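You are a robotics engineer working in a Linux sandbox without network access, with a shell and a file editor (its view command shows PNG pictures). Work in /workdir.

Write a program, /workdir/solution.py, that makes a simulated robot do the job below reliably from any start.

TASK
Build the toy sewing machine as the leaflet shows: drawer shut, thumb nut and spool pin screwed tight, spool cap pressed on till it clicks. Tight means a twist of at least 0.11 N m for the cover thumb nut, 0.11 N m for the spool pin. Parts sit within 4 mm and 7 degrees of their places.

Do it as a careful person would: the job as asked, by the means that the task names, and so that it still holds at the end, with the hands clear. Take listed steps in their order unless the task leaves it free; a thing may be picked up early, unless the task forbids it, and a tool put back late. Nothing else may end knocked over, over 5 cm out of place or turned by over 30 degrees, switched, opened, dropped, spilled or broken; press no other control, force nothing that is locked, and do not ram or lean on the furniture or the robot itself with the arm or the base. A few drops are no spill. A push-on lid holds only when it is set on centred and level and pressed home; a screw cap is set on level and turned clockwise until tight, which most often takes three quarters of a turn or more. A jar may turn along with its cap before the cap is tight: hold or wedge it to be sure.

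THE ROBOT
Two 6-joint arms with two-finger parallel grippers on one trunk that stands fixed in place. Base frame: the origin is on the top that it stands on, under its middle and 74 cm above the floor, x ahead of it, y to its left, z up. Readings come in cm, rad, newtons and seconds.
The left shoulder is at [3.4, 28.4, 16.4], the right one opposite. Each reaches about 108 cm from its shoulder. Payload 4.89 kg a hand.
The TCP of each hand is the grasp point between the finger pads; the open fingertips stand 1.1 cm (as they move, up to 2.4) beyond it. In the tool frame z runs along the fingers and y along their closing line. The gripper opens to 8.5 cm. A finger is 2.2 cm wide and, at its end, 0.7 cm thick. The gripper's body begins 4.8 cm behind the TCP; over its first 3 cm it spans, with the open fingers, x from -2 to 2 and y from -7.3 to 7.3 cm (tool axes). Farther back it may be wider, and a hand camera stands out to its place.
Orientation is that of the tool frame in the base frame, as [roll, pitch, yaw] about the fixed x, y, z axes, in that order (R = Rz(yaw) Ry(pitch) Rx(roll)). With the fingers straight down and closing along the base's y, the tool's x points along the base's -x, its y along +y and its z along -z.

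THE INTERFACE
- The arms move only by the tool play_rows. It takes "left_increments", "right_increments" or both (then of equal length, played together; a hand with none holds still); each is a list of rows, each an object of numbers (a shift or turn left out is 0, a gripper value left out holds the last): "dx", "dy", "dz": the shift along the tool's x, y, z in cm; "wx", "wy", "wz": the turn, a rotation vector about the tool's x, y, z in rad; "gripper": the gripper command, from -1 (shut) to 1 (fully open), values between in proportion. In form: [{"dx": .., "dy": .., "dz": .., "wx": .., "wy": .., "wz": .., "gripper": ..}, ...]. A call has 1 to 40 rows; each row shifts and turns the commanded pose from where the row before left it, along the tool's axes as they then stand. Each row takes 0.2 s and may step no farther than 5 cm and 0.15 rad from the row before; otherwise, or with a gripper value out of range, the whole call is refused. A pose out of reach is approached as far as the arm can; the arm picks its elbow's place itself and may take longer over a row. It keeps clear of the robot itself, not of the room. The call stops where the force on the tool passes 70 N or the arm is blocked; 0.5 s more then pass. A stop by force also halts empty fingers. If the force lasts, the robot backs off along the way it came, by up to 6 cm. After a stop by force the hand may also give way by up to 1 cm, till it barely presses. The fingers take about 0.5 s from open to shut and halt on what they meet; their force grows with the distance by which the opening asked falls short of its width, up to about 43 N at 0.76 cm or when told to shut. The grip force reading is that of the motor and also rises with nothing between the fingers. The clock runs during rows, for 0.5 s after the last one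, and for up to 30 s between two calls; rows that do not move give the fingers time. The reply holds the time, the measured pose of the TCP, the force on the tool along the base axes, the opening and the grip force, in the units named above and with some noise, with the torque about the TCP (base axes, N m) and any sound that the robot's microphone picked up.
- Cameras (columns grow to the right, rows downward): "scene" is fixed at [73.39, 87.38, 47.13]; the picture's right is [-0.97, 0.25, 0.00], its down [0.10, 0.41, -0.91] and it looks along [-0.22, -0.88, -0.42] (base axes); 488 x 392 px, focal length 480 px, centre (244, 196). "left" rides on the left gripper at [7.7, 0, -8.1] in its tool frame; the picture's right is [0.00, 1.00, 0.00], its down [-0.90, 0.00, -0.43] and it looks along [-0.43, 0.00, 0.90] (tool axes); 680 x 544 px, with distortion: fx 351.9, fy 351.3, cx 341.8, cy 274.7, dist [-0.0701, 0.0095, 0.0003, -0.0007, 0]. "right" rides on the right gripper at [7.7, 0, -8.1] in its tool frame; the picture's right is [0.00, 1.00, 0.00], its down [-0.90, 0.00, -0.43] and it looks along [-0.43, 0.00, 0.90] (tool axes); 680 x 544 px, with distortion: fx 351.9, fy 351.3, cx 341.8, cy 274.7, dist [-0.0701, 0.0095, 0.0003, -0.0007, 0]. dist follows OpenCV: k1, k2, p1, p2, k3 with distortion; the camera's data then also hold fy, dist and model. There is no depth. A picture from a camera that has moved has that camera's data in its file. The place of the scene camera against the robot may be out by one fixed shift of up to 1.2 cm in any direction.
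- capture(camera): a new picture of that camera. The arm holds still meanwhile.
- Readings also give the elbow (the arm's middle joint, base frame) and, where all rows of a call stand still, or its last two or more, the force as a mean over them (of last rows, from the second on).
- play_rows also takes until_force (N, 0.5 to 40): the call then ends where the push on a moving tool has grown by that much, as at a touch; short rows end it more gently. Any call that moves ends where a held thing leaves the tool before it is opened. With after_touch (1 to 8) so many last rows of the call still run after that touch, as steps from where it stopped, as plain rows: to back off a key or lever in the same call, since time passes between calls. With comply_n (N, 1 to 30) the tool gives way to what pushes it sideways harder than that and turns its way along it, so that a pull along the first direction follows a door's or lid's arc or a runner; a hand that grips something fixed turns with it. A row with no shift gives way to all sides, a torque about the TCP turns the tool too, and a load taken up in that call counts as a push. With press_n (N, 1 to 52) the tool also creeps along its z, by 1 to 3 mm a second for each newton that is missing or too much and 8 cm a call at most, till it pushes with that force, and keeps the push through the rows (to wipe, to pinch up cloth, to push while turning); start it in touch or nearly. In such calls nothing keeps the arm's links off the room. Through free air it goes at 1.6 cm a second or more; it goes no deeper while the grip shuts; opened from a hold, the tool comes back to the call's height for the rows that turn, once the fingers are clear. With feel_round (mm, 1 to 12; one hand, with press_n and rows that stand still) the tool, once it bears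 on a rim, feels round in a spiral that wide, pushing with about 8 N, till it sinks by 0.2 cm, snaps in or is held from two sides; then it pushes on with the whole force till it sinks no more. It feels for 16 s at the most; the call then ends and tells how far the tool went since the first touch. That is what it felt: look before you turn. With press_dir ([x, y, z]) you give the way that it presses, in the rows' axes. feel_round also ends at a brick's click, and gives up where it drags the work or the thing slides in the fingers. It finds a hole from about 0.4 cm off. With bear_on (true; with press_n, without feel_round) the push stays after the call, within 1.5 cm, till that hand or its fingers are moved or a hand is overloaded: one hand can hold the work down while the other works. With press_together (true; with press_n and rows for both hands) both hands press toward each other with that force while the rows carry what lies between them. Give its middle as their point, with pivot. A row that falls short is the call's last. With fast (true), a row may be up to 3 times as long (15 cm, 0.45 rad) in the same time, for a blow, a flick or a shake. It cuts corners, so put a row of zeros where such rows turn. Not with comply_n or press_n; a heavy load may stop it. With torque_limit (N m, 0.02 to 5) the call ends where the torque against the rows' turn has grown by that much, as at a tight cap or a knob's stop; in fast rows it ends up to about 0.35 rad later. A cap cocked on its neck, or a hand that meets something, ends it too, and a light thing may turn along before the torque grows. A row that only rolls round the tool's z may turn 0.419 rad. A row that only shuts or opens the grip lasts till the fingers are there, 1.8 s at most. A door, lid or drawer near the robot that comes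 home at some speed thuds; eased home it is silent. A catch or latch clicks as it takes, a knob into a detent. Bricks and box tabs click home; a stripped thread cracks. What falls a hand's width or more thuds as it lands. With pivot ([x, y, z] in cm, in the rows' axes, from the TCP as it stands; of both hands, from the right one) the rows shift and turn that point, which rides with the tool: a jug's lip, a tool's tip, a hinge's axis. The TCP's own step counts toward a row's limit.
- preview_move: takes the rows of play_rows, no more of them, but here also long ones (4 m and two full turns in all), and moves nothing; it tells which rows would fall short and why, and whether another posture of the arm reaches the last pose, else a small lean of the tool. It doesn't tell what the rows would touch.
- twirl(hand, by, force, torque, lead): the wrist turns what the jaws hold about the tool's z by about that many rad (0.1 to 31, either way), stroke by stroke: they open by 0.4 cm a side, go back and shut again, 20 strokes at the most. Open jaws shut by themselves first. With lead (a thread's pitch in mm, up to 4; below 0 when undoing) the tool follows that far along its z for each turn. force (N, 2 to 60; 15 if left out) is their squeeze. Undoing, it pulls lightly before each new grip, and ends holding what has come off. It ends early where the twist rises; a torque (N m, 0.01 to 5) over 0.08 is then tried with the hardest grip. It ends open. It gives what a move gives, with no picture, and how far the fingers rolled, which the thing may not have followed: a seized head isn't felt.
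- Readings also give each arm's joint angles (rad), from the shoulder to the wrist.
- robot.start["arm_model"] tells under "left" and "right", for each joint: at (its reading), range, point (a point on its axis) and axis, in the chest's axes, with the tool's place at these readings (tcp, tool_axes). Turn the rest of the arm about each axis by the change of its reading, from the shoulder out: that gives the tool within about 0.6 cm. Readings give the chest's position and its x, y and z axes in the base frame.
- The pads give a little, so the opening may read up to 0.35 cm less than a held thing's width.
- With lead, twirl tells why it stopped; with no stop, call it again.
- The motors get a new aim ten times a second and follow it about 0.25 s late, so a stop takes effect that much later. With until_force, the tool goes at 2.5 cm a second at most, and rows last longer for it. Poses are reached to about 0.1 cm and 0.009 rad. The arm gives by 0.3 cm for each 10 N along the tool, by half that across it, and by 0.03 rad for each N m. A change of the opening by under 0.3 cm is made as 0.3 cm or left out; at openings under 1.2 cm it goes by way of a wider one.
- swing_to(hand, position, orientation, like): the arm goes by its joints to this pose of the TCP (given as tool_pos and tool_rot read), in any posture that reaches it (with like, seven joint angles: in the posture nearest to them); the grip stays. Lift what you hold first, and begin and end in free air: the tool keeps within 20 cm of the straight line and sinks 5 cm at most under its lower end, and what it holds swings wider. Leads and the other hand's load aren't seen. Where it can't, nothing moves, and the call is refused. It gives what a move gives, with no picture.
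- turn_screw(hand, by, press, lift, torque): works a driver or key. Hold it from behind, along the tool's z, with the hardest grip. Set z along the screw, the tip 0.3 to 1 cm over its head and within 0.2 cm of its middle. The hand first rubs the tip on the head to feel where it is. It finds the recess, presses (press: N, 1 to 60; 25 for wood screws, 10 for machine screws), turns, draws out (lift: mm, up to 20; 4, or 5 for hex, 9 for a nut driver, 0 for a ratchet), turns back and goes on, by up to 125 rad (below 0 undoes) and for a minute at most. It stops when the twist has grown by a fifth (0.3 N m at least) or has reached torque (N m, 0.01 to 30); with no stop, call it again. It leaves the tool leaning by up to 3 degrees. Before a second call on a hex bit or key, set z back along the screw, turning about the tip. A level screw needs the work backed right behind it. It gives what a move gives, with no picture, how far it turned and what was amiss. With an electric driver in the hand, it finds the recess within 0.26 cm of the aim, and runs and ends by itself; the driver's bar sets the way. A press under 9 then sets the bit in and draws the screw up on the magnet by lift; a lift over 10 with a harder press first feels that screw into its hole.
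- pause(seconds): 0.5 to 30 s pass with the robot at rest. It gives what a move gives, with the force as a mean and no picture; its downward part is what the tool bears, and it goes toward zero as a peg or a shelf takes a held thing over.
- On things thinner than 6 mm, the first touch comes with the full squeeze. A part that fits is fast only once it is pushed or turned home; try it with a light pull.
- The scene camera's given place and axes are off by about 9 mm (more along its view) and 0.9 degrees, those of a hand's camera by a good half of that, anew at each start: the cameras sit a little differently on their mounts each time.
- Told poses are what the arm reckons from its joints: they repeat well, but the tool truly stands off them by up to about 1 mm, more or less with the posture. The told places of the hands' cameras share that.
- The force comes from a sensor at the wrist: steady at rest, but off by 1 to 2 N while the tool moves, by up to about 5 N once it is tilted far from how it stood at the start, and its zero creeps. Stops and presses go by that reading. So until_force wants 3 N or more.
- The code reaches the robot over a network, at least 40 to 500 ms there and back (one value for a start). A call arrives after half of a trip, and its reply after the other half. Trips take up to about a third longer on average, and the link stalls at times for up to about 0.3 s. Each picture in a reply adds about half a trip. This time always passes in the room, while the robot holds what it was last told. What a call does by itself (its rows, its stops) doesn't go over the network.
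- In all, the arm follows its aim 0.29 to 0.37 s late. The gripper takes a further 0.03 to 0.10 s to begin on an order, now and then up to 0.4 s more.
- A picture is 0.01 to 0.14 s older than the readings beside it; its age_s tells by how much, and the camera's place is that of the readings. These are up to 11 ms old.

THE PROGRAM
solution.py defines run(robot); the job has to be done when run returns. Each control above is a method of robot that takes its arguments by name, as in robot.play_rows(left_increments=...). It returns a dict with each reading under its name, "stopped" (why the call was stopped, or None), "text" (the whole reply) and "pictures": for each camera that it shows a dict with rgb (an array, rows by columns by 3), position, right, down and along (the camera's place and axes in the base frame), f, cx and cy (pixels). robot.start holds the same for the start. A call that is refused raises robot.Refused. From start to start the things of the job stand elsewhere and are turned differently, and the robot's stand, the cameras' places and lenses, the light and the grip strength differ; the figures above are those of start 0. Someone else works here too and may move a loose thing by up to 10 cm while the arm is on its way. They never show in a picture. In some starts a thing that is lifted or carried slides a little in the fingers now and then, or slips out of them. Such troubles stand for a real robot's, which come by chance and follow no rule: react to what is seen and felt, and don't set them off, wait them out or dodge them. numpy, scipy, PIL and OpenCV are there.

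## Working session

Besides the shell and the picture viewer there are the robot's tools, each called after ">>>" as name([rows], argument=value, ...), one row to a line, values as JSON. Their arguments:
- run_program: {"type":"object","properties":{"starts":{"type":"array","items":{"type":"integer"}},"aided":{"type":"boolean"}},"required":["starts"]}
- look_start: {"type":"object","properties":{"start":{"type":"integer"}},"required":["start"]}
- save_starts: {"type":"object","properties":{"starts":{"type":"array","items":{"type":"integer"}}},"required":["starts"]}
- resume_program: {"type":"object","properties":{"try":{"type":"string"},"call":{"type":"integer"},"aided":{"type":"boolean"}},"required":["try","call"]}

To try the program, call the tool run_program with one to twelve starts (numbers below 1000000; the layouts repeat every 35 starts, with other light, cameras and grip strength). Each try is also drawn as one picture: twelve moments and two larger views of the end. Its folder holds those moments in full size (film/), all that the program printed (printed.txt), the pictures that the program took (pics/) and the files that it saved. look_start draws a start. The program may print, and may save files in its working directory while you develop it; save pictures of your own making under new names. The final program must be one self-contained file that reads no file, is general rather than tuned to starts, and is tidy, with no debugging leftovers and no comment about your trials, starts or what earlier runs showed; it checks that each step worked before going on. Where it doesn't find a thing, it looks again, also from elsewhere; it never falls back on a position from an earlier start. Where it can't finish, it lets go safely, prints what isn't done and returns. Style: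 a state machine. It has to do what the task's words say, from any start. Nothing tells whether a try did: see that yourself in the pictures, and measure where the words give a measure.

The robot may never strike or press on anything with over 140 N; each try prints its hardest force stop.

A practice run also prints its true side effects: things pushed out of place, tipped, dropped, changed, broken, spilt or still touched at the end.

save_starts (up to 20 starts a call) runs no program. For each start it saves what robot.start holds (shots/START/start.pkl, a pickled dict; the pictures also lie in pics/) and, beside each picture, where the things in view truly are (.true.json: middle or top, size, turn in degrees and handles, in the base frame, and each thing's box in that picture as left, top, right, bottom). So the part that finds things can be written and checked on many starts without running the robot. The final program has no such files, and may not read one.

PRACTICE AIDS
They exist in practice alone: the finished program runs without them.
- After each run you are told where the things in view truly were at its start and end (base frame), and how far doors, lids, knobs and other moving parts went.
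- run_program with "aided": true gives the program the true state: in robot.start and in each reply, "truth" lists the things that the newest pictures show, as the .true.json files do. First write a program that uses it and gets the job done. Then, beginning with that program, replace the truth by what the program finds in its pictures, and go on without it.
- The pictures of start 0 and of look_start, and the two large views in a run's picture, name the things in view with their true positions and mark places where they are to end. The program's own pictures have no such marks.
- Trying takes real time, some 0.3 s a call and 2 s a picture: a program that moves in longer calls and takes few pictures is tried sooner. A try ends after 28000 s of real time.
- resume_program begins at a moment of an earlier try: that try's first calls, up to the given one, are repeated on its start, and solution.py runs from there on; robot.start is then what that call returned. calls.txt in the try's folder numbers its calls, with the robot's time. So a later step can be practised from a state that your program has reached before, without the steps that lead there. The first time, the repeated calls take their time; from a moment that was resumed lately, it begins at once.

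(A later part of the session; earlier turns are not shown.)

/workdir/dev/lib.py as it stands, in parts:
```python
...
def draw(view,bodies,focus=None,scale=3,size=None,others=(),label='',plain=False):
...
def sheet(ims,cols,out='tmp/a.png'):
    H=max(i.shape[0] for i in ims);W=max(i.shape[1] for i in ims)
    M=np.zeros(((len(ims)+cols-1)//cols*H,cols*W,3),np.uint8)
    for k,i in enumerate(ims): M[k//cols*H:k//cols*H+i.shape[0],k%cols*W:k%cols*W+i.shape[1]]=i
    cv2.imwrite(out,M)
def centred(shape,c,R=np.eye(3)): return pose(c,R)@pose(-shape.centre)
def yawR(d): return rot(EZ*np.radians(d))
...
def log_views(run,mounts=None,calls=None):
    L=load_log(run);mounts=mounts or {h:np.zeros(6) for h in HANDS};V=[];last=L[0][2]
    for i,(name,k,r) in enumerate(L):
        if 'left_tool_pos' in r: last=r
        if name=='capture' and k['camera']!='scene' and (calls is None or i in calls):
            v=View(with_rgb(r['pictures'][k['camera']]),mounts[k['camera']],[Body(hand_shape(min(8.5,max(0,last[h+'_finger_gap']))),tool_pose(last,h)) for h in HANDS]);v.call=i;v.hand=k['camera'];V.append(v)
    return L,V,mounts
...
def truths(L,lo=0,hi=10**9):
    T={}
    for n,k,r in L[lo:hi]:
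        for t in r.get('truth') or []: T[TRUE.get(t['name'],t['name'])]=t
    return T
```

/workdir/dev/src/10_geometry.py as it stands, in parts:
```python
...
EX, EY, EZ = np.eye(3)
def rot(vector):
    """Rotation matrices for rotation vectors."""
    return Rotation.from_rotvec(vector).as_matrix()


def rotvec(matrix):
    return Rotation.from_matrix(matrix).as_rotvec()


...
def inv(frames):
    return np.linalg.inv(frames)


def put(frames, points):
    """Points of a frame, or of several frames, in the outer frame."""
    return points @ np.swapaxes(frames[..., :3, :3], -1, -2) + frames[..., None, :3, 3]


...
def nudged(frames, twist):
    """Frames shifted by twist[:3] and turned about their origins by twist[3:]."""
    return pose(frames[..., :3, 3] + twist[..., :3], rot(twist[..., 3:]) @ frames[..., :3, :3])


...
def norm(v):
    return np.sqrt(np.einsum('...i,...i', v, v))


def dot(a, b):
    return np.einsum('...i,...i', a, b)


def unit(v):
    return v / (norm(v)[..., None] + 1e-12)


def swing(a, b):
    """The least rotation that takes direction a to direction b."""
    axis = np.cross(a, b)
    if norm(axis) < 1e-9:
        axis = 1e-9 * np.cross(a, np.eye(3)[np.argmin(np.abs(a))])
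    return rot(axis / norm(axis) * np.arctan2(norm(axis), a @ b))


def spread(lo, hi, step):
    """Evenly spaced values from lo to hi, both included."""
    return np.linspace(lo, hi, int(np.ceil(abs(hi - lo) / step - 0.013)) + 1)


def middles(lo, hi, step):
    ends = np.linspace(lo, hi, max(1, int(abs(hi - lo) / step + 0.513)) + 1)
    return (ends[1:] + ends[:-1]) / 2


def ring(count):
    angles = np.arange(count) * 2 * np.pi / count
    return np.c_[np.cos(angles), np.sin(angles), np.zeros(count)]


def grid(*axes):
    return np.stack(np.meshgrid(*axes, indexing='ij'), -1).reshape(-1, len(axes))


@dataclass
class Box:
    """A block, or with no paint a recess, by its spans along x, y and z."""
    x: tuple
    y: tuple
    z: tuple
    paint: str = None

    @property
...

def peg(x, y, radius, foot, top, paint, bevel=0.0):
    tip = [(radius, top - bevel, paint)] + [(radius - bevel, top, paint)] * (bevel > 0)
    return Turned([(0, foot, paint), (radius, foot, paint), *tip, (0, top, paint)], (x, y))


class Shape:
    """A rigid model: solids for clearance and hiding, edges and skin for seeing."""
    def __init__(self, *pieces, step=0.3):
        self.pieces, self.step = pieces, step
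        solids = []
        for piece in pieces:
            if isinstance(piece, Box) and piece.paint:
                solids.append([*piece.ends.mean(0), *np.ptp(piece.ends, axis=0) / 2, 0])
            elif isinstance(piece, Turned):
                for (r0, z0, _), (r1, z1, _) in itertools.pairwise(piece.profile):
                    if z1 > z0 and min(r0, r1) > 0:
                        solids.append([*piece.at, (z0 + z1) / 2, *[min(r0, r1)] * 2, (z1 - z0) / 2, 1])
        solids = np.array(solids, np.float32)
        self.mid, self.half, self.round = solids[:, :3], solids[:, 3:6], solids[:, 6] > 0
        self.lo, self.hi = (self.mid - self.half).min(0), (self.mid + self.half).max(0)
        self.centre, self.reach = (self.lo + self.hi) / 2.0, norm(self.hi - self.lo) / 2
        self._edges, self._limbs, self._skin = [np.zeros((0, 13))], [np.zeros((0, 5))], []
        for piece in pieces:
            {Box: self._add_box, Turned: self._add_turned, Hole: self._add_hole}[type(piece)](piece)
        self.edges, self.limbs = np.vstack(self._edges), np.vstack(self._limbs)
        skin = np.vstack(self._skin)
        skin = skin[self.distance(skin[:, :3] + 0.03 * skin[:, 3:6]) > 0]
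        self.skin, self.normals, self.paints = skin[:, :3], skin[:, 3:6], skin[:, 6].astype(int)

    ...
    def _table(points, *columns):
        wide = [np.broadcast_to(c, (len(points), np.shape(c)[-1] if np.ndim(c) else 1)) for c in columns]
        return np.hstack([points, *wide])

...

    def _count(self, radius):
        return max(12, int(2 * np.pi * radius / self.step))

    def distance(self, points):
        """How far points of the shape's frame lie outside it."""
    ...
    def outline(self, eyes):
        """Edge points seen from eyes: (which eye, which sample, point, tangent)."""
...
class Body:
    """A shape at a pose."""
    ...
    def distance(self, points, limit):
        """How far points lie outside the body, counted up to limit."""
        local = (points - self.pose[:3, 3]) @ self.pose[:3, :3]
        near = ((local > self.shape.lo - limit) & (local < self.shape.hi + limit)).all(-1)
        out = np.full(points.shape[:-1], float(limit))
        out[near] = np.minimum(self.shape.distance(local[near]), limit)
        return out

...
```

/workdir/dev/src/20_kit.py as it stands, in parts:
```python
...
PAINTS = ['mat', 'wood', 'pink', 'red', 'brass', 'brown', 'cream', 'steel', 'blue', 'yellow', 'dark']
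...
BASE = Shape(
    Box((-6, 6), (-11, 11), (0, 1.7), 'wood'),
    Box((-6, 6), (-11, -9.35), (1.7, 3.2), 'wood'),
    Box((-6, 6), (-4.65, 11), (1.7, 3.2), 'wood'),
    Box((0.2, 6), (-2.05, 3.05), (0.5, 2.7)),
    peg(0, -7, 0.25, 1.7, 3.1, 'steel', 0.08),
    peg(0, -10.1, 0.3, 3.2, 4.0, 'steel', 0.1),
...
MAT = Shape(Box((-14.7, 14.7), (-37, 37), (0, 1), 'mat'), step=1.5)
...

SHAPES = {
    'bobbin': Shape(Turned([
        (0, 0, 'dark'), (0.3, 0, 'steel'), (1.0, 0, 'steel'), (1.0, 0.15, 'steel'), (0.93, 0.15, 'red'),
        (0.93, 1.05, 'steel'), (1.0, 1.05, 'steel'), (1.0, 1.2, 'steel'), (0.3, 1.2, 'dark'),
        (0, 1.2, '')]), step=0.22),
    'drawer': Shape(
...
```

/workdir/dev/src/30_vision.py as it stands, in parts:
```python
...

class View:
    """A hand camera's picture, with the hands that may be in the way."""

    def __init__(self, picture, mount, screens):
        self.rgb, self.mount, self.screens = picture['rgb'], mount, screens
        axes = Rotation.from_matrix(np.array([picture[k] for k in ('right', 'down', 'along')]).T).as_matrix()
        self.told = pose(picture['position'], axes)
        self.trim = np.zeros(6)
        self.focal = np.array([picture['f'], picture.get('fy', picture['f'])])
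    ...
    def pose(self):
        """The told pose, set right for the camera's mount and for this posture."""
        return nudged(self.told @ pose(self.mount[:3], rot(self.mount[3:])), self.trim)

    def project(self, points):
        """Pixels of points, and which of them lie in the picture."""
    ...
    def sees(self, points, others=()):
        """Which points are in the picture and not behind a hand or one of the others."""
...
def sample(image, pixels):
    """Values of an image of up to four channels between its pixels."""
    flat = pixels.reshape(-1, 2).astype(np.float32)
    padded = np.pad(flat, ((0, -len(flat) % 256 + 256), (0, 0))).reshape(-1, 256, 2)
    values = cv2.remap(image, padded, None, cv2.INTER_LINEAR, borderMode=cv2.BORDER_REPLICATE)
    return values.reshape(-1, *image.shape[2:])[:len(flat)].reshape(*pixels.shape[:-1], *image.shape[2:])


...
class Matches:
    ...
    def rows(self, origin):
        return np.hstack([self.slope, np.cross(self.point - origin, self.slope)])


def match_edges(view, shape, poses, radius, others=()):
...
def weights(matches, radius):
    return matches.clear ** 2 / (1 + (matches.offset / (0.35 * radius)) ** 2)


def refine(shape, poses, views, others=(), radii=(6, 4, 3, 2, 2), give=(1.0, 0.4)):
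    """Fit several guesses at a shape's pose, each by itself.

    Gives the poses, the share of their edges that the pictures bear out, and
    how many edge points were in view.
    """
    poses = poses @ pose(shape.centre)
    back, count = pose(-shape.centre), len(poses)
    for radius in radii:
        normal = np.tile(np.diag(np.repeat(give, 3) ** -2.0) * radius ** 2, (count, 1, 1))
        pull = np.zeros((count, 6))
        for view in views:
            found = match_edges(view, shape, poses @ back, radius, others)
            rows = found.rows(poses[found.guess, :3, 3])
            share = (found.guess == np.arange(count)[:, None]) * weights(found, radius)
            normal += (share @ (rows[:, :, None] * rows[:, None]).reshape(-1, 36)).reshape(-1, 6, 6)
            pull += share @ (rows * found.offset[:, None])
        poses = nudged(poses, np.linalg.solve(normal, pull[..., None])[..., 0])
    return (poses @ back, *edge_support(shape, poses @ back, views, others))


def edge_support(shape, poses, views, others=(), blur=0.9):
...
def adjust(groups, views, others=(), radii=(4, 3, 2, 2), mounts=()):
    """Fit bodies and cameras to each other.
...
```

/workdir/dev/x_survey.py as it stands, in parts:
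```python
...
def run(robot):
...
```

```bash
cd /workdir && python3 - <<'EOF'
p='dev/src/20_kit.py'
s=open(p).read()
a=s.index('MAT = ');b=s.index('SHAPES = {')
s=s[:a]+'''MAT = Shape(Box((-14.5, 14.5), (-38, 38), (0, 1), 'mat'), step=1.5)
HOLDERS = Shape(
    Box((1.8, 4.2), (-30, -29), (1, 4.5), 'wood'), Box((1.8, 4.2), (-21.3, -20.3), (1, 4.5), 'wood'),
    Box((-12.4, -8.6), (-23.5, -19.5), (1, 3), 'wood'), Box((9, 12), (-22.5, -17.5), (1, 1.7), 'wood'),
    Box((6.4, 8.4), (30, 33), (1, 5.5), 'wood'), Box((-11.2, -8.8), (26, 34), (1, 3.8), 'wood'), step=0.5)
LEAFLET = Shape(Box((-0.3, 0), (-21, 21), (0, 29.7), 'cream'), step=1.5)
LEAFLET_LEAN = pose((0, 0, 0.5), rot(-EY * np.pi / 6))

'''+s[b:]
open(p,'w').write(s)
EOF
cat > dev/src/50_find.py <<'EOF'
# ------------------------------------------------------------ finding things

LEVEL = [1, 1, 0.02, 0.001, 0.001, 0.1]


def yellowness(views, points):
    """How yellow points look on average; wood is yellow, the mat and paper are not."""
    total, count = np.zeros((2, len(points)))
    for view in views:
        seen = view.sees(points)
        red, _, blue = np.log(sample(view.rgb, view.project(points[seen])[0]) + 12.0).T
        total[seen] += np.clip(red - blue, -0.1, 0.45)
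        count[seen] += 1
    return (total + 0.02) / (count + 0.1)


def find_oblong(image, corner, step, size, yaws, rim=3.0):
    """The level pose of the oblong that stands out most from its rim in a plan of the table."""
    half = int((np.hypot(*size) / 2 + 1.5 * rim) / step)
    cells = grid(*[np.arange(-half, half + 1) * step] * 2, [0])
    best = -np.inf, None
    for yaw in yaws:
        out = (np.abs(cells @ rot(EZ * yaw))[:, :2] - np.array(size) / 2).max(1).reshape(2 * half + 1, -1)
        kernel = np.clip(-out / step, -1, 1) * (np.abs(out) < rim)
        kernel = np.where(kernel > 0, kernel / kernel[kernel > 0].sum(), kernel / -kernel[kernel < 0].sum())
        score = cv2.filter2D(image, -1, kernel, borderType=cv2.BORDER_REPLICATE)
        if score.max() > best[0]:
            cell = np.unravel_index(score.argmax(), score.shape)
            best = score.max(), pose(corner + step * np.r_[cell, 0], rot(EZ * yaw))
    return best[1]


def find_mat_and_base(views, mounts):
    """Find the mat and the base on it, and set the cameras' mounts right by them."""
    xs, ys = spread(15, 85, 0.5), spread(-65, 65, 0.5)
    plan = [yellowness(views, grid(xs, ys, [z])).reshape(len(xs), -1) for z in (1, 3.2)]
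    mat = Body(MAT, find_oblong(-plan[0], [xs[0], ys[0], 0], 0.5, (29, 76), spread(-0.6, 0.6, 0.015)))
    on_mat = mat.distance(grid(xs, ys, [1]), 3).reshape(len(xs), -1) < 0.5
    place = find_oblong(np.where(on_mat, plan[1], np.median(plan[1][on_mat])), [xs[0], ys[0], 1], 0.5,
                        (12.5, 22.5), spread(-1.56, 1.56, 0.04))
    base = Body(Shape(Box((-6, 6), (-11, 11), (0, 3.2), 'wood'), step=0.7), place)
    adjust([([mat], LEVEL), ([base], LEVEL)], views, radii=(20, 16, 13, 10, 8, 6), mounts=mounts)
    either = base.pose @ pose(axes=rot([0 * EZ, np.pi * EZ]))
    base = Body(BASE, either[np.argmax(edge_support(BASE, either, views, blur=2)[0])])
    adjust([([mat], LEVEL), ([base], LEVEL)], views, radii=(6, 4, 3, 2, 2), mounts=mounts)
    return mat, base


def find_leaflet(views, mat):
    """Find the leaflet by its lower edge, which stands on the table behind the mat."""
    xs, ys = spread(-45, -15, 0.5), spread(-50, 50, 0.5)
    plan = yellowness(views, put(mat.pose, grid(xs, ys, [0.5]))).reshape(len(xs), -1)
    plan[-2:] = np.percentile(plan, 80)
    white = np.percentile(plan, 80) - np.pad(plan, ((0, 10), (0, 0)), 'edge')
    guesses = grid(spread(-35, -14.5, 0.5), spread(-25, 25, 0.5), spread(-0.36, 0.36, 0.03))
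    probes = np.vstack([grid([-1], spread(-20, 20, 2), [1]), grid([1], spread(-20, 20, 2), [-1]),
                        grid([-1, -2, -3], [-20, 20], [1]), grid([-1, -2, -3], [-23, 23], [-1])])
    x, y, yaw = guesses.T[..., None]
    x, y = (x + probes[:, 0] * np.cos(yaw) - probes[:, 1] * np.sin(yaw),
            y + probes[:, 0] * np.sin(yaw) + probes[:, 1] * np.cos(yaw))
    score = ndimage.map_coordinates(white, [2 * (x - xs[0]), 2 * (y - ys[0])], order=1) @ probes[:, 2]
    best = guesses[np.argsort(-score)[:40:5]]
    poses = mat.pose @ pose(best * [1, 1, 0], rot(best * EZ)) @ LEAFLET_LEAN
    poses, support, _ = refine(LEAFLET, poses, views, radii=(14, 10, 7, 5, 3, 2), give=LEVEL)
    return Body(LEAFLET, poses[np.argmax(support)]), support.max()


EOF
python3 - <<'EOF'
p='/workdir/dev/src/30_vision.py'
s=open(p).read()
s=s.replace("give=(1.0, 0.4)):","give=FREE):").replace("np.diag(np.repeat(give, 3) ** -2.0)","np.diag(np.array(give) ** -2.0)")
s=s.replace("class View:","""# How far a fit may shift a thing along the room's axes and turn it about them.
FREE = (1, 1, 1, 0.4, 0.4, 0.4)
LEVEL = (1, 1, 0.01, 1e-4, 1e-4, 0.1)


class View:""",1)
open(p,'w').write(s)
p='/workdir/dev/src/50_find.py'
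s=open(p).read()
s=s.replace("LEVEL = [1, 1, 0.02, 0.001, 0.001, 0.1]\n\n\n","")
open(p,'w').write(s)
EOF
cat >> dev/lib.py <<'EOF'
SURVEYS=sorted(glob.glob('/workdir/runs/00[89]_*')+glob.glob('/workdir/runs/010_*'),key=lambda r:int(r.split('start')[1]))
def pmap(f,items):
    import multiprocessing as mp
    with mp.get_context('fork').Pool(2) as p:
        for r in p.imap(f,items): yield r
cv2.setNumThreads(1)
EOF
sed -i '1s/^/import os;os.environ["OMP_NUM_THREADS"]=os.environ["OPENBLAS_NUM_THREADS"]="1"\n/' dev/lib.py
cat > dev/t_static.py <<'EOF'
import sys;sys.path.insert(0,'dev')
from lib import *
def f(run):
    L,V,m=log_views(run);T=truths(L);t=time.time()
    off=np.array(T['plate']['centre'])-[59.5,-15,0];off[2]=0
    mat,base=find_mat_and_base(V,list(m.values()))
    lf,sup=find_leaflet(V,mat)
    pickle.dump((m,[v.trim for v in V],mat.pose,base.pose,lf.pose),open(run+'/static.pkl','wb'))
    return ' '.join(map(str,[run[-7:],base.pose[:3,3]-off-[45.5,5,1],rotvec(base.pose[:3,:3])[2].round(3),mat.pose[:3,3]-off-[49,5,0],np.array([edge_support(b.shape,b.pose[None],V[k:k+7])[0][0] for b in(base,mat) for k in(0,7)]).round(2),'leaf',lf.pose[:3,3].round(1),Rotation.from_matrix(lf.pose[:3,:3]).as_euler('xyz',degrees=True)[1:].round(1),round(sup,2),round(time.time()-t)]))
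for r in pmap(f,SURVEYS): print(r)
EOF
python3 dev/t_static.py
```

```text
_start0 [-0.084 -0.011  0.019] -0.002 [-0.247  0.003 -0.018] [0.67 0.65 0.45 0.33] leaf [26.1  4.4  0.5] [-30.   -2.7] 0.65 4
_start1 [0.003 0.047 0.025] 0.0 [-0.004  0.064 -0.026] [0.71 0.66 0.73 0.71] leaf [29.4 -9.4  0.5] [-30.   -5.6] 0.46 4
_start2 [-0.061  0.022  0.02 ] -0.0 [-0.071  0.038 -0.022] [0.66 0.64 0.7  0.61] leaf [29.3  1.4  0.5] [-30.    2.5] 0.79 4
_start3 [0.013 0.01  0.022] -0.001 [ 0.032  0.027 -0.022] [0.7  0.7  0.83 0.74] leaf [28.9  1.7  0.5] [-30.    4.7] 0.85 4
_start4 [-0.024  0.007  0.024] 0.001 [-0.025  0.056 -0.025] [0.69 0.68 0.77 0.66] leaf [27.   9.   0.5] [-30.   -5.3] 0.83 4
_start5 [-0.011  0.033  0.018] -0.001 [ 0.024  0.061 -0.019] [0.7  0.69 0.67 0.74] leaf [27.8 -5.9  0.5] [-30.   -6.2] 0.66 4
_start6 [-0.045 -0.037  0.024] 0.001 [-0.061  0.006 -0.022] [0.69 0.66 0.69 0.59] leaf [27.4  3.1  0.5] [-30.    1.6] 0.74 4
_start7 [-0.017 -0.025  0.022] -0.001 [-0.021 -0.017 -0.022] [0.69 0.66 0.7  0.64] leaf [27.5  1.   0.5] [-30.    4.6] 0.84 4
_start8 [-0.435 32.009 -0.006] -1.564 [-0.004  0.007  0.003] [0.14 0.16 0.68 0.69] leaf [28.3  5.1  0.5] [-30.    0.6] 0.76 4
_start9 [ 0.053 -0.094  0.024] -0.002 [ 0.047 -0.117 -0.025] [0.66 0.68 0.67 0.64] leaf [30.3 12.   0.5] [-30.    3.5] 0.81 4
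start10 [-0.113  0.007  0.027] -0.003 [-0.119  0.017 -0.026] [0.67 0.69 0.72 0.65] leaf [27.6 -7.   0.5] [-30.   -0.9] 0.56 4
start11 [-0.006  0.031  0.024] 0.0 [-0.007  0.082 -0.024] [0.7  0.63 0.78 0.73] leaf [32.3 -2.8  0.5] [-30.   -1.2] 0.8 4
start12 [-0.019  0.006  0.026] -0.001 [-0.018  0.025 -0.025] [0.67 0.67 0.77 0.65] leaf [29.8 -4.9  0.5] [-30.    5.3] 0.81 4
start13 [-0.025  0.026  0.021] -0.0 [-0.04   0.038 -0.021] [0.67 0.63 0.74 0.64] leaf [28.1  3.5  0.5] [-30.    4.8] 0.79 4
start14 [-0.002  0.044  0.022] -0.0 [-0.004  0.076 -0.023] [0.69 0.69 0.7  0.67] leaf [28.7  1.1  0.5] [-30.    6.6] 0.81 5
start15 [-0.076  0.086  0.021] -0.001 [-0.085  0.103 -0.021] [0.66 0.68 0.67 0.67] leaf [29.5  7.2  0.5] [-30.    4.3] 0.7 5
start16 [-0.02  -0.027  0.019] 0.0 [-0.002 -0.016 -0.018] [0.69 0.69 0.7  0.69] leaf [29.1  4.7  0.5] [-30.    4.2] 0.83 5
start17 [-0.016  0.057  0.035] 0.001 [-0.036  0.113 -0.033] [0.69 0.69 0.71 0.68] leaf [30.4  1.1  0.5] [-30.    0.2] 0.83 5
start18 [-0.062  0.03   0.025] -0.001 [-0.068  0.062 -0.027] [0.72 0.68 0.69 0.6 ] leaf [29.8 -2.4  0.5] [-30.   -3.2] 0.83 5
start19 [0.026 0.079 0.027] 0.0 [ 0.031  0.167 -0.025] [0.64 0.65 0.68 0.56] leaf [31.2 10.1  0.5] [-30.   0.] 0.81 5
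start20 [-0.047  0.023  0.021] -0.0 [-0.057  0.059 -0.02 ] [0.68 0.63 0.7  0.63] leaf [29.2  4.9  0.5] [-30.   -4.2] 0.79 5
start21 [-0.002 -0.027  0.024] 0.001 [-0.    -0.039 -0.024] [0.64 0.68 0.72 0.63] leaf [32.1  8.9  0.5] [-30.   -1.1] 0.79 5
start22 [-0.048 -0.035  0.025] -0.001 [-0.047 -0.023 -0.026] [0.7  0.68 0.75 0.75] leaf [28.9 -1.7  0.5] [-30.    8.3] 0.82 5
start23 [ -8.57  -27.106   0.006] 0.009 [-0.238 -0.118 -0.01 ] [0.13 0.12 0.74 0.44] leaf [27.6  1.3  0.5] [-30.    5.1] 0.65 5
start35 [-0.016 -0.079  0.022] 0.0 [-0.009 -0.049 -0.022] [0.66 0.59 0.66 0.58] leaf [26.6  4.3  0.5] [-30.   -3.6] 0.67 5
```

```bash
cd /workdir && python3 - <<'EOF'
p='dev/src/10_geometry.py'
s=open(p).read()
s=s.replace('''def peg(''','''@dataclass
class Seam:
    """A closed line on a flat face."""
    corners: list
    facing: np.ndarray


def peg(''',1)
s=s.replace("{Box: self._add_box, Turned: self._add_turned, Hole: self._add_hole}[type(piece)](piece)","{Box: self._add_box, Turned: self._add_turned, Hole: self._add_hole,\n             Seam: self._add_seam}[type(piece)](piece)")
s=s.replace('''    def _count(''','''    def _add_seam(self, seam):
        for a, b in zip(np.array(seam.corners), np.roll(seam.corners, 1, axis=0)):
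            points = a + middles(0, 1, self.step / norm(b - a))[:, None] * (b - a)
            self._edges.append(self._table(points, unit(b - a), seam.facing, seam.facing, 1))

    def _count(''',1)
open(p,'w').write(s)
p='dev/src/20_kit.py'
s=open(p).read()
s=s.replace("MAT = Shape(Box((-14.5, 14.5), (-38, 38), (0, 1), 'mat'), step=1.5)","""MAT = Shape(Box((-14.5, 14.5), (-38, 38), (0, 1), 'mat'),
            Seam([(-14, -37.5, 1), (14, -37.5, 1), (14, 37.5, 1), (-14, 37.5, 1)], EZ), step=1.5)""")
open(p,'w').write(s)
p='dev/src/50_find.py'
s=open(p).read()
s=s.replace("red, _, blue = np.log","_, green, blue = np.log").replace("np.clip(red - blue, -0.1, 0.45)","np.clip(green - blue, -0.05, 0.3)")
s=s.replace("kernel = np.clip(-out / step, -1, 1) * (np.abs(out) < rim)","kernel = np.clip(-out / step, -1, 1) * (out < rim) * (out > -2 * rim)")
open(p,'w').write(s)
EOF
cat > dev/dims.py <<'EOF'
from lib import *
def fit_dims(build,p0,instances,iters=(3,2,2,2),prior=0.15,give=FREE,mount_free=False,quiet=False):
    """instances: [pose, views, others]; poses are updated in place"""
    names=list(p0);p=np.array([p0[n] for n in names],float);ini=p.copy()
    for radius in iters:
        mk=lambda q:build(**dict(zip(names,q)))
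        S=mk(p);Ss=[mk(p+1e-3*e) for e in np.eye(len(p))]
        N=np.eye(len(p))/prior**2;g=-(p-ini)/prior**2;back=[]
        for inst in instances:
            P,views,others=inst[:3];gv=inst[3] if len(inst)>3 else give
            A=np.zeros((len(p)+6,)*2);b=np.zeros(len(p)+6);A[:6,:6]=np.diag(np.array(gv)**-2.)*radius**2
            for v in (views() if callable(views) else views):
                m=match_edges(v,S,P[None],radius,others)
                if not len(m.point): continue
                eye=put(inv(P),v.pose[None,:3,3]);cols=[]
                for s in Ss:
                    _,idx,pt,_=s.outline(eye);T=np.full((max(idx.max(),m.sample.max())+1,3),np.nan);T[idx]=put(P,pt)
                    d=np.nan_to_num(T[m.sample]-m.point)/1e-3;d[norm(d)>4]=0
                    cols.append(dot(d,m.slope))
                J=np.c_[m.rows(P[:3,3]),np.array(cols).T];w=weights(m,radius)/(0.6*radius)**2
                A+=(J.T*w)@J;b+=(J.T*w)@m.offset
            Ai=np.linalg.inv(A[:6,:6]);N+=A[6:,6:]-A[6:,:6]@Ai@A[:6,6:];g+=b[6:]-A[6:,:6]@Ai@b[:6];back.append((Ai,A[:6,6:],b[:6]))
        d=np.linalg.solve(N,g);p+=d
        for inst,(Ai,B,b) in zip(instances,back): inst[0]=nudged(inst[0],Ai@(b-B@d))
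    sd=np.sqrt(np.diag(np.linalg.inv(N)))
    if not quiet: print('  '.join(f'{n} {a:g}>{b:.3f}({s*1000:.0f})' for n,a,b,s in zip(names,ini,p,sd)))
    return dict(zip(names,p)),mk(p)
def survey(run):
    m,tr,mat,base,lf=pickle.load(open(run+'/static.pkl','rb'))
    L,V,m=log_views(run,m)
    for v,t in zip(V,tr): v.trim=t
    return L,V,Body(MAT,mat),Body(BASE,base),Body(LEAFLET,lf)
EOF
python3 dev/t_static.py | cut -c1-150 | awk 'NR==1||NR==2||NR==9||NR==24||NR==11'
cat > tmp/t3.py <<'EOF'
import sys;sys.path.insert(0,'dev')
from dims import *
D=[survey(SURVEYS[i]) for i in (3,5,7,11,13,16,22,4)]
fit_dims(lambda x,y,h,bx,by:Shape(Box((-x,x),(-y,y),(0,h),'mat'),Seam([(-bx,-by,h),(bx,-by,h),(bx,by,h),(-bx,by,h)],EZ),step=1.5),dict(x=14.5,y=38,h=1,bx=14,by=37.5),[[d[2].pose,d[1],[d[3]]] for d in D],give=LEVEL)
fit_dims(lambda x,y,h,a,b,f:Shape(Box((-x,x),(-y,y),(0,f),'wood'),Box((-x,x),(-y,a),(f,h),'wood'),Box((-x,x),(b,y),(f,h),'wood'),step=.5),dict(x=6,y=11,h=3.2,a=-9.35,b=-4.65,f=1.7),[[d[3].pose,d[1],[]] for d in D],give=LEVEL)
p0={}
for i,b in enumerate(HOLDERS.pieces): p0.update({f'x{i}':b.x[0],f'X{i}':b.x[1],f'y{i}':b.y[0],f'Y{i}':b.y[1],f'Z{i}':b.z[1]})
p,S=fit_dims(lambda **k:Shape(*[Box((k[f'x{i}'],k[f'X{i}']),(k[f'y{i}'],k[f'Y{i}']),(1,k[f'Z{i}']),'wood') for i in range(6)],step=.3),p0,[[d[2].pose,d[1],[d[3]]] for d in D],give=[1e-4]*6,iters=(5,4,3,2,2),prior=.5)
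ims=[]
for k,i,vs in((2,0,(7,12)),(2,1,(9,12)),(1,2,(10,13)),(2,4,(0,4)),(2,5,(4,5)),(2,3,(8,10))):
    d=D[k]
    for j in vs: ims.append(draw(d[1][j],[Body(S,d[2].pose)],Body(Shape(S.pieces[i]),d[2].pose),size=250))
sheet(ims,6)
EOF
python3 tmp/t3.py
```

```text
_start0 [-0.062 -0.019  0.029] -0.002 [-0.051 -0.001 -0.029] [0.67 0.65 0.63 0.57] leaf [26.1  4.4  0.5] [-30.   -2.7] 0.68 5
_start1 [0.001 0.038 0.038] 0.0 [ 0.001  0.059 -0.039] [0.71 0.66 0.71 0.68] leaf [29.3 -9.4  0.5] [-30.   -5.6] 0.45 5
_start8 [-0.017 -0.009  0.025] 0.001 [-0.005  0.017 -0.029] [0.64 0.65 0.63 0.67] leaf [28.3  5.2  0.5] [-30.    0.6] 0.81 5
start10 [-0.118  0.006  0.038] -0.003 [-0.117  0.013 -0.037] [0.67 0.69 0.69 0.65] leaf [27.5 -7.   0.5] [-30.   -0.9] 0.55 5
start23 [-0.061 -0.065  0.03 ] 0.0 [-0.067 -0.078 -0.031] [0.66 0.67 0.65 0.62] leaf [27.7  1.2  0.5] [-30.    5.2] 0.81 5
x 14.5>14.524(2)  y 38>38.044(4)  h 1>0.955(5)  bx 14>13.950(2)  by 37.5>37.498(4)
x 6>6.003(2)  y 11>10.997(2)  h 3.2>3.218(4)  a -9.35>-9.368(4)  b -4.65>-4.682(4)  f 1.7>1.807(7)
x0 1.8>1.826(7)  X0 4.2>4.211(7)  y0 -30>-30.057(8)  Y0 -29>-29.089(7)  Z0 4.5>4.319(16)  x1 1.8>1.823(8)  X1 4.2>4.210(8)  y1 -21.3>-21.337(7)  Y1 -20.3>-20.371(6)  Z1 4.5>4.323(15)  x2 -12.4>-12.313(6)  X2 -8.6>-8.703(5)  y2 -23.5>-23.564(6)  Y2 -19.5>-19.562(6)  Z2 3>2.897(9)  x3 9>8.488(8)  X3 12>12.068(68)  y3 -22.5>-22.716(43)  Y3 -17.5>-17.171(17)  Z3 1.7>1.658(23)  x4 6.4>6.332(4)  X4 8.4>8.482(6)  y4 30>29.940(6)  Y4 33>33.107(7)  Z4 5.5>5.129(10)  x5 -11.2>-11.318(5)  X5 -8.8>-8.716(3)  y5 26>25.840(5)  Y5 34>34.221(7)  Z5 3.8>3.897(8)
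```

View /workdir/tmp/a.png

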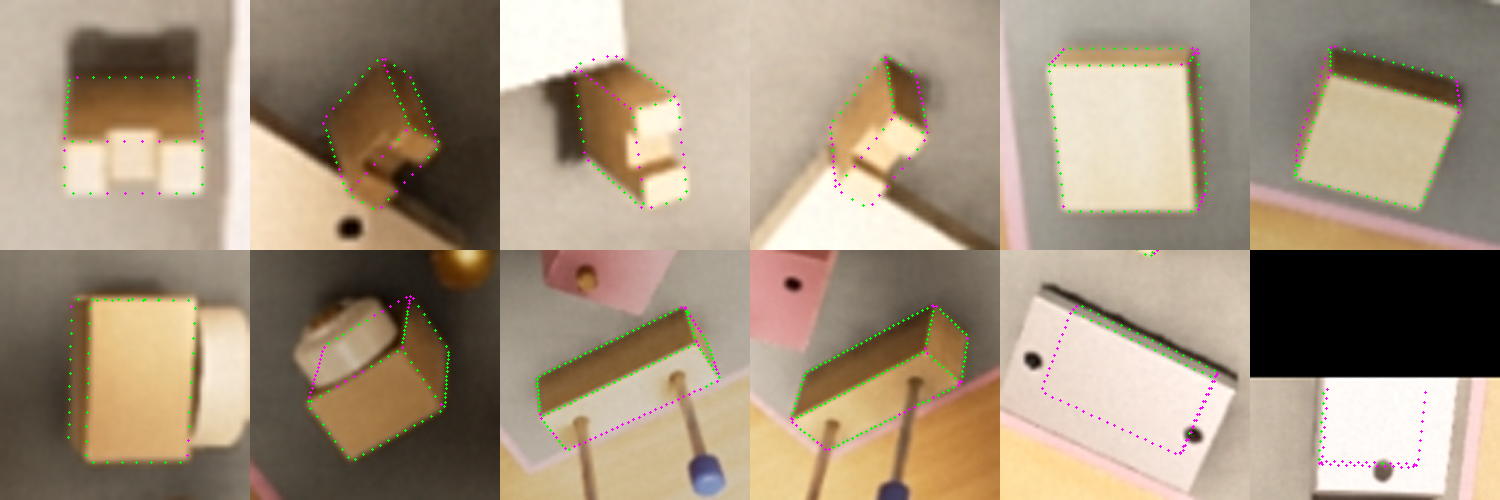

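```bash
cd /workdir && python3 - <<'EOF'
p='dev/src/20_kit.py'
s=open(p).read()
a=s.index('HOLDERS = ');b=s.index('LEAFLET = ')
s=s[:a]+'''HOLDERS = Shape(
    Box((1.8, 4.2), (-30, -29), (1, 3.7), 'wood'), Box((1.8, 4.2), (-21.3, -20.3), (1, 3.7), 'wood'),
    *[Box(x, y, (3.7, 4.3), 'wood') for x in ((1.8, 2.53), (3.47, 4.2)) for y in ((-30, -29), (-21.3, -20.3))],
    Box((-12.3, -8.7), (-23.5, -19.5), (1, 2.95), 'wood'), Box((9, 12), (-22.5, -17.5), (1, 1.7), 'wood'),
    Box((6.3, 8.4), (29.9, 33.1), (1, 5.2), 'wood'), Box((-11.3, -8.7), (25.8, 34.2), (1, 3.95), 'wood'),
    step=0.5)
'''+s[b:]
s=s.replace("(0, 1.7), 'wood'),\n    Box((-6, 6), (-11, -9.35), (1.7, 3.2), 'wood'),\n    Box((-6, 6), (-4.65, 11), (1.7, 3.2)","(0, 1.8), 'wood'),\n    Box((-6, 6), (-11, -9.35), (1.8, 3.2), 'wood'),\n    Box((-6, 6), (-4.65, 11), (1.8, 3.2)").replace("0.25, 1.7, 3.1","0.25, 1.8, 3.1")
open(p,'w').write(s)
EOF
python3 dev/t_static.py >/dev/null
cat > dev/t_label.py <<'EOF'
import sys;sys.path.insert(0,'dev')
from dims import *
DR=np.array([EY,EZ,EX]).T
def f(run):
    L,V,mat,base,lf=survey(run);T=truths(L);W={};out=[]
    st=[base,Body(HOLDERS,mat.pose),mat]
    for n,S in SHAPES.items():
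        t=T[n];tl=np.radians(t['tilt']);c=np.array(t['centre']);Y=yawR(t['yaw']-90)
        tilts=rot(ring(12)*tl) if tl>0.03 else np.eye(3)[None]
        if n=='drawer': R=tilts@Y@DR
        elif n=='shaft': R=tilts@Y@swing(EZ,EY)
        elif n=='knob': R=swing(EZ,EX)[None]
        elif n=='pillar' and tl>1: R=np.array([yawR(t['yaw']+a)@rot(EY*np.pi/2)@yawR(b) for a in(0,90,180,270) for b in(0,90,180,270)])
        else: R=tilts@Y
        vs=[v for v in V if v.sees(c[None])[0]]
        P,sup,cnt=refine(S,centred(S,c,R),vs,st,radii=(4,3,3,2,2),give=(.1,.1,.1,.3,.3,.3) if tl>0.03 else (.1,.1,.05,.01,.01,.05))
        k=sup.argmax();W[n]=P[k];e=norm(Body(S,P[k]).centre-c)
        if sup[k]<0.38 or e>0.25: out.append(f'{n} {sup[k]:.2f} e{e:.2f} v{len(vs)}')
    pickle.dump(W,open(run+'/parts.pkl','wb'))
    return run[-7:]+' '+'; '.join(out)
for r in pmap(f,SURVEYS): print(r)
EOF
python3 dev/t_label.py
```

```text
_start0 knob 0.37 e0.14 v8
_start1 
_start2 thimble 0.63 e0.27 v9; pin 0.25 e0.07 v8
_start3 pin 0.23 e0.07 v10
_start4 
_start5 pin 0.34 e0.15 v8
_start6 
_start7 
_start8 
_start9 knob 0.35 e0.18 v6
start10 
start11 pin 0.23 e0.07 v9
start12 pin 0.27 e0.09 v6
start13 
start14 pin 0.28 e0.12 v8
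start15 pin 0.29 e0.19 v9
start16 pillar 0.17 e0.19 v6
start17 
start18 pin 0.33 e0.18 v7
start19 thimble 0.36 e0.16 v5
start20 pin 0.35 e0.11 v6
start21 
start22 shaft 0.37 e0.15 v6
start23 pin 0.32 e0.15 v7
start35 pin 0.37 e0.12 v9
```

```bash
cd /workdir && sed -i 's/tilts=rot(ring(12)\*tl)/tilts=rot(ring(48 if n=="pin" else 16)*tl)/; s/R=np.array(\[yawR(t\[.yaw.\]+a)@rot(EY\*np.pi\/2)@yawR(b) for a in(0,90,180,270)/R=np.array([yawR(a)@rot(EY*np.pi\/2)@yawR(b) for a in range(0,360,8)/' dev/t_label.py && python3 dev/t_label.py | awk 'NF>1' && cat > dev/t_col.py <<'EOF'
import sys;sys.path.insert(0,'dev')
from dims import *
def feats(v,grey):
    lg=np.log(cv2.GaussianBlur(v.rgb,(0,0),0.8).astype(np.float32)/grey+10).astype(np.float32)
    small=cv2.resize(v.rgb.max(2),None,fx=.25,fy=.25,interpolation=cv2.INTER_AREA)
    loc=cv2.resize(cv2.medianBlur(small,31),v.rgb.shape[1::-1]).astype(np.float32)
    return np.dstack([lg[...,0]-lg[...,1],lg[...,1]-lg[...,2],np.log((v.rgb.max(2)+10.)/(loc+10))]).astype(np.float32)
def f(run):
    L,V,mat,base,lf=survey(run);W={n:Body(SHAPES[n],p) for n,p in pickle.load(open(run+'/parts.pkl','rb')).items()}
    W.update(base=base,holders=Body(HOLDERS,mat.pose),leaflet=lf)
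    out={};G=[]
    mp=put(mat.pose,grid(spread(-13,13,1),spread(-36,36,1),[1.02]))
    sets={'mat':mp,'border':put(mat.pose,grid([-14.25,14.25],spread(-36,36,1),[1.02])),'table':put(mat.pose,np.r_[grid(spread(16,20,1),spread(-36,36,1),[0]),grid(spread(-20,16,2),spread(40,48,2),[0]),grid(spread(-19,-16,1),spread(-36,36,1),[0])]),
      'floor':grid(spread(76,85,2),spread(-50,50,2),[0]),'cloth':put(base.pose,grid(spread(-17,-7,1),spread(-54,-47,1),[1]))}
    for v in V:
        s=v.sees(mp,W.values());c=sample(v.rgb,v.project(mp[s])[0]).astype(float);c=c[c.max(1)<250]
        g=np.median(c/c.mean(1)[:,None],0) if len(c)>5 else np.ones(3);G.append([*g,np.median(c) if len(c) else 0])
        F=feats(v,g.astype(np.float32))
        for n,p in sets.items(): out.setdefault(n,[]).append(sample(F,v.project(p[v.sees(p,W.values())])[0])[::3])
        for n,b in W.items():
            p=b.skin;nr=b.shape.normals@b.pose[:3,:3].T
            s=(dot(nr,unit(v.pose[:3,3]-p))>0.45)&v.sees(p+0.1*nr,W.values())
            for k in set(b.shape.paints): out.setdefault(f'{n}/{PAINTS[k]}',[]).append(sample(F,v.project(p[s&(b.shape.paints==k)])[0])[::3])
    return {k:np.vstack(x) for k,x in out.items()},np.array(G)
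R=list(pmap(f,SURVEYS))
for r in R[:3]: print(r[1].T.round(2))
D={k:np.vstack([r[0][k] for r in R]) for k in R[0][0]}
pickle.dump(D,open('tmp/col.pkl','wb'))
ims=[]
for k,x in D.items():
    if len(x)<300 or 'dark' in k: continue
    hs=[]
    for a,b,ra,rb in((1,0,(-.4,1.8),(-.3,1.9)),(2,0,(-1.6,.8),(-.3,1.9))):
        H=np.histogram2d(x[:,a],x[:,b],60,[ra,rb])[0][::-1];H=cv2.applyColorMap(cv2.resize((np.sqrt(H/H.max())*255).astype(np.uint8),(150,150),interpolation=0),cv2.COLORMAP_INFERNO)
        cv2.line(H,(int(.3/2.2*150),0),(int(.3/2.2*150),150),(90,90,90));y=int(150*ra[1]/(ra[1]-ra[0]));cv2.line(H,(0,y),(150,y),(90,90,90));hs.append(H)
    im=np.hstack(hs);im[:,-2:]=255;im[-2:]=255;cv2.putText(im,k,(30,12),0,.45,(255,255,255));ims.append(im)
sheet(ims,6)
EOF
python3 dev/t_col.py
```

```text
_start0 knob 0.37 e0.14 v8
_start2 thimble 0.63 e0.27 v9
_start9 knob 0.35 e0.18 v6
start19 thimble 0.36 e0.16 v5
start22 shaft 0.37 e0.15 v6
start35 pin 0.37 e0.12 v9
[[  1.01   1.01   1.     1.     1.     1.01   1.01   1.01   1.01   1.01   1.02   1.01   1.01   1.02]
 [  1.03   1.03   1.03   1.03   1.02   1.03   1.03   1.01   1.02   1.02   1.02   1.02   1.02   1.02]
 [  0.96   0.97   0.97   0.97   0.97   0.96   0.96   0.97   0.98   0.98   0.96   0.97   0.96   0.96]
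 [140.   155.   144.   166.   178.   123.   114.   190.   184.   212.   200.   199.   174.   172.  ]]
[[  1.02   1.02   1.02   1.02   1.02   1.02   1.02   1.01   1.     1.01   1.01   1.01   1.01   1.01]
 [  1.01   1.01   1.01   1.01   1.01   1.01   1.01   1.02   1.02   1.02   1.02   1.02   1.02   1.02]
 [  0.97   0.97   0.97   0.97   0.97   0.97   0.97   0.97   0.97   0.97   0.97   0.97   0.97   0.97]
 [206.   173.   187.   186.   189.   158.   184.   182.   164.   150.   144.   156.   147.   135.  ]]
[[  1.05   1.05   1.04   1.07   1.05   1.07   1.08   1.12   1.13   1.12   1.12   1.12   1.12   1.14]
 [  1.02   1.02   1.02   1.03   1.02   1.03   1.03   1.     1.     1.     1.     1.     1.     1.01]
 [  0.93   0.92   0.94   0.9    0.93   0.91   0.89   0.88   0.87   0.88   0.87   0.88   0.87   0.86]
 [198.   201.   224.   183.   210.   162.   126.   180.   163.   183.   150.   171.   169.5  128.  ]]
```

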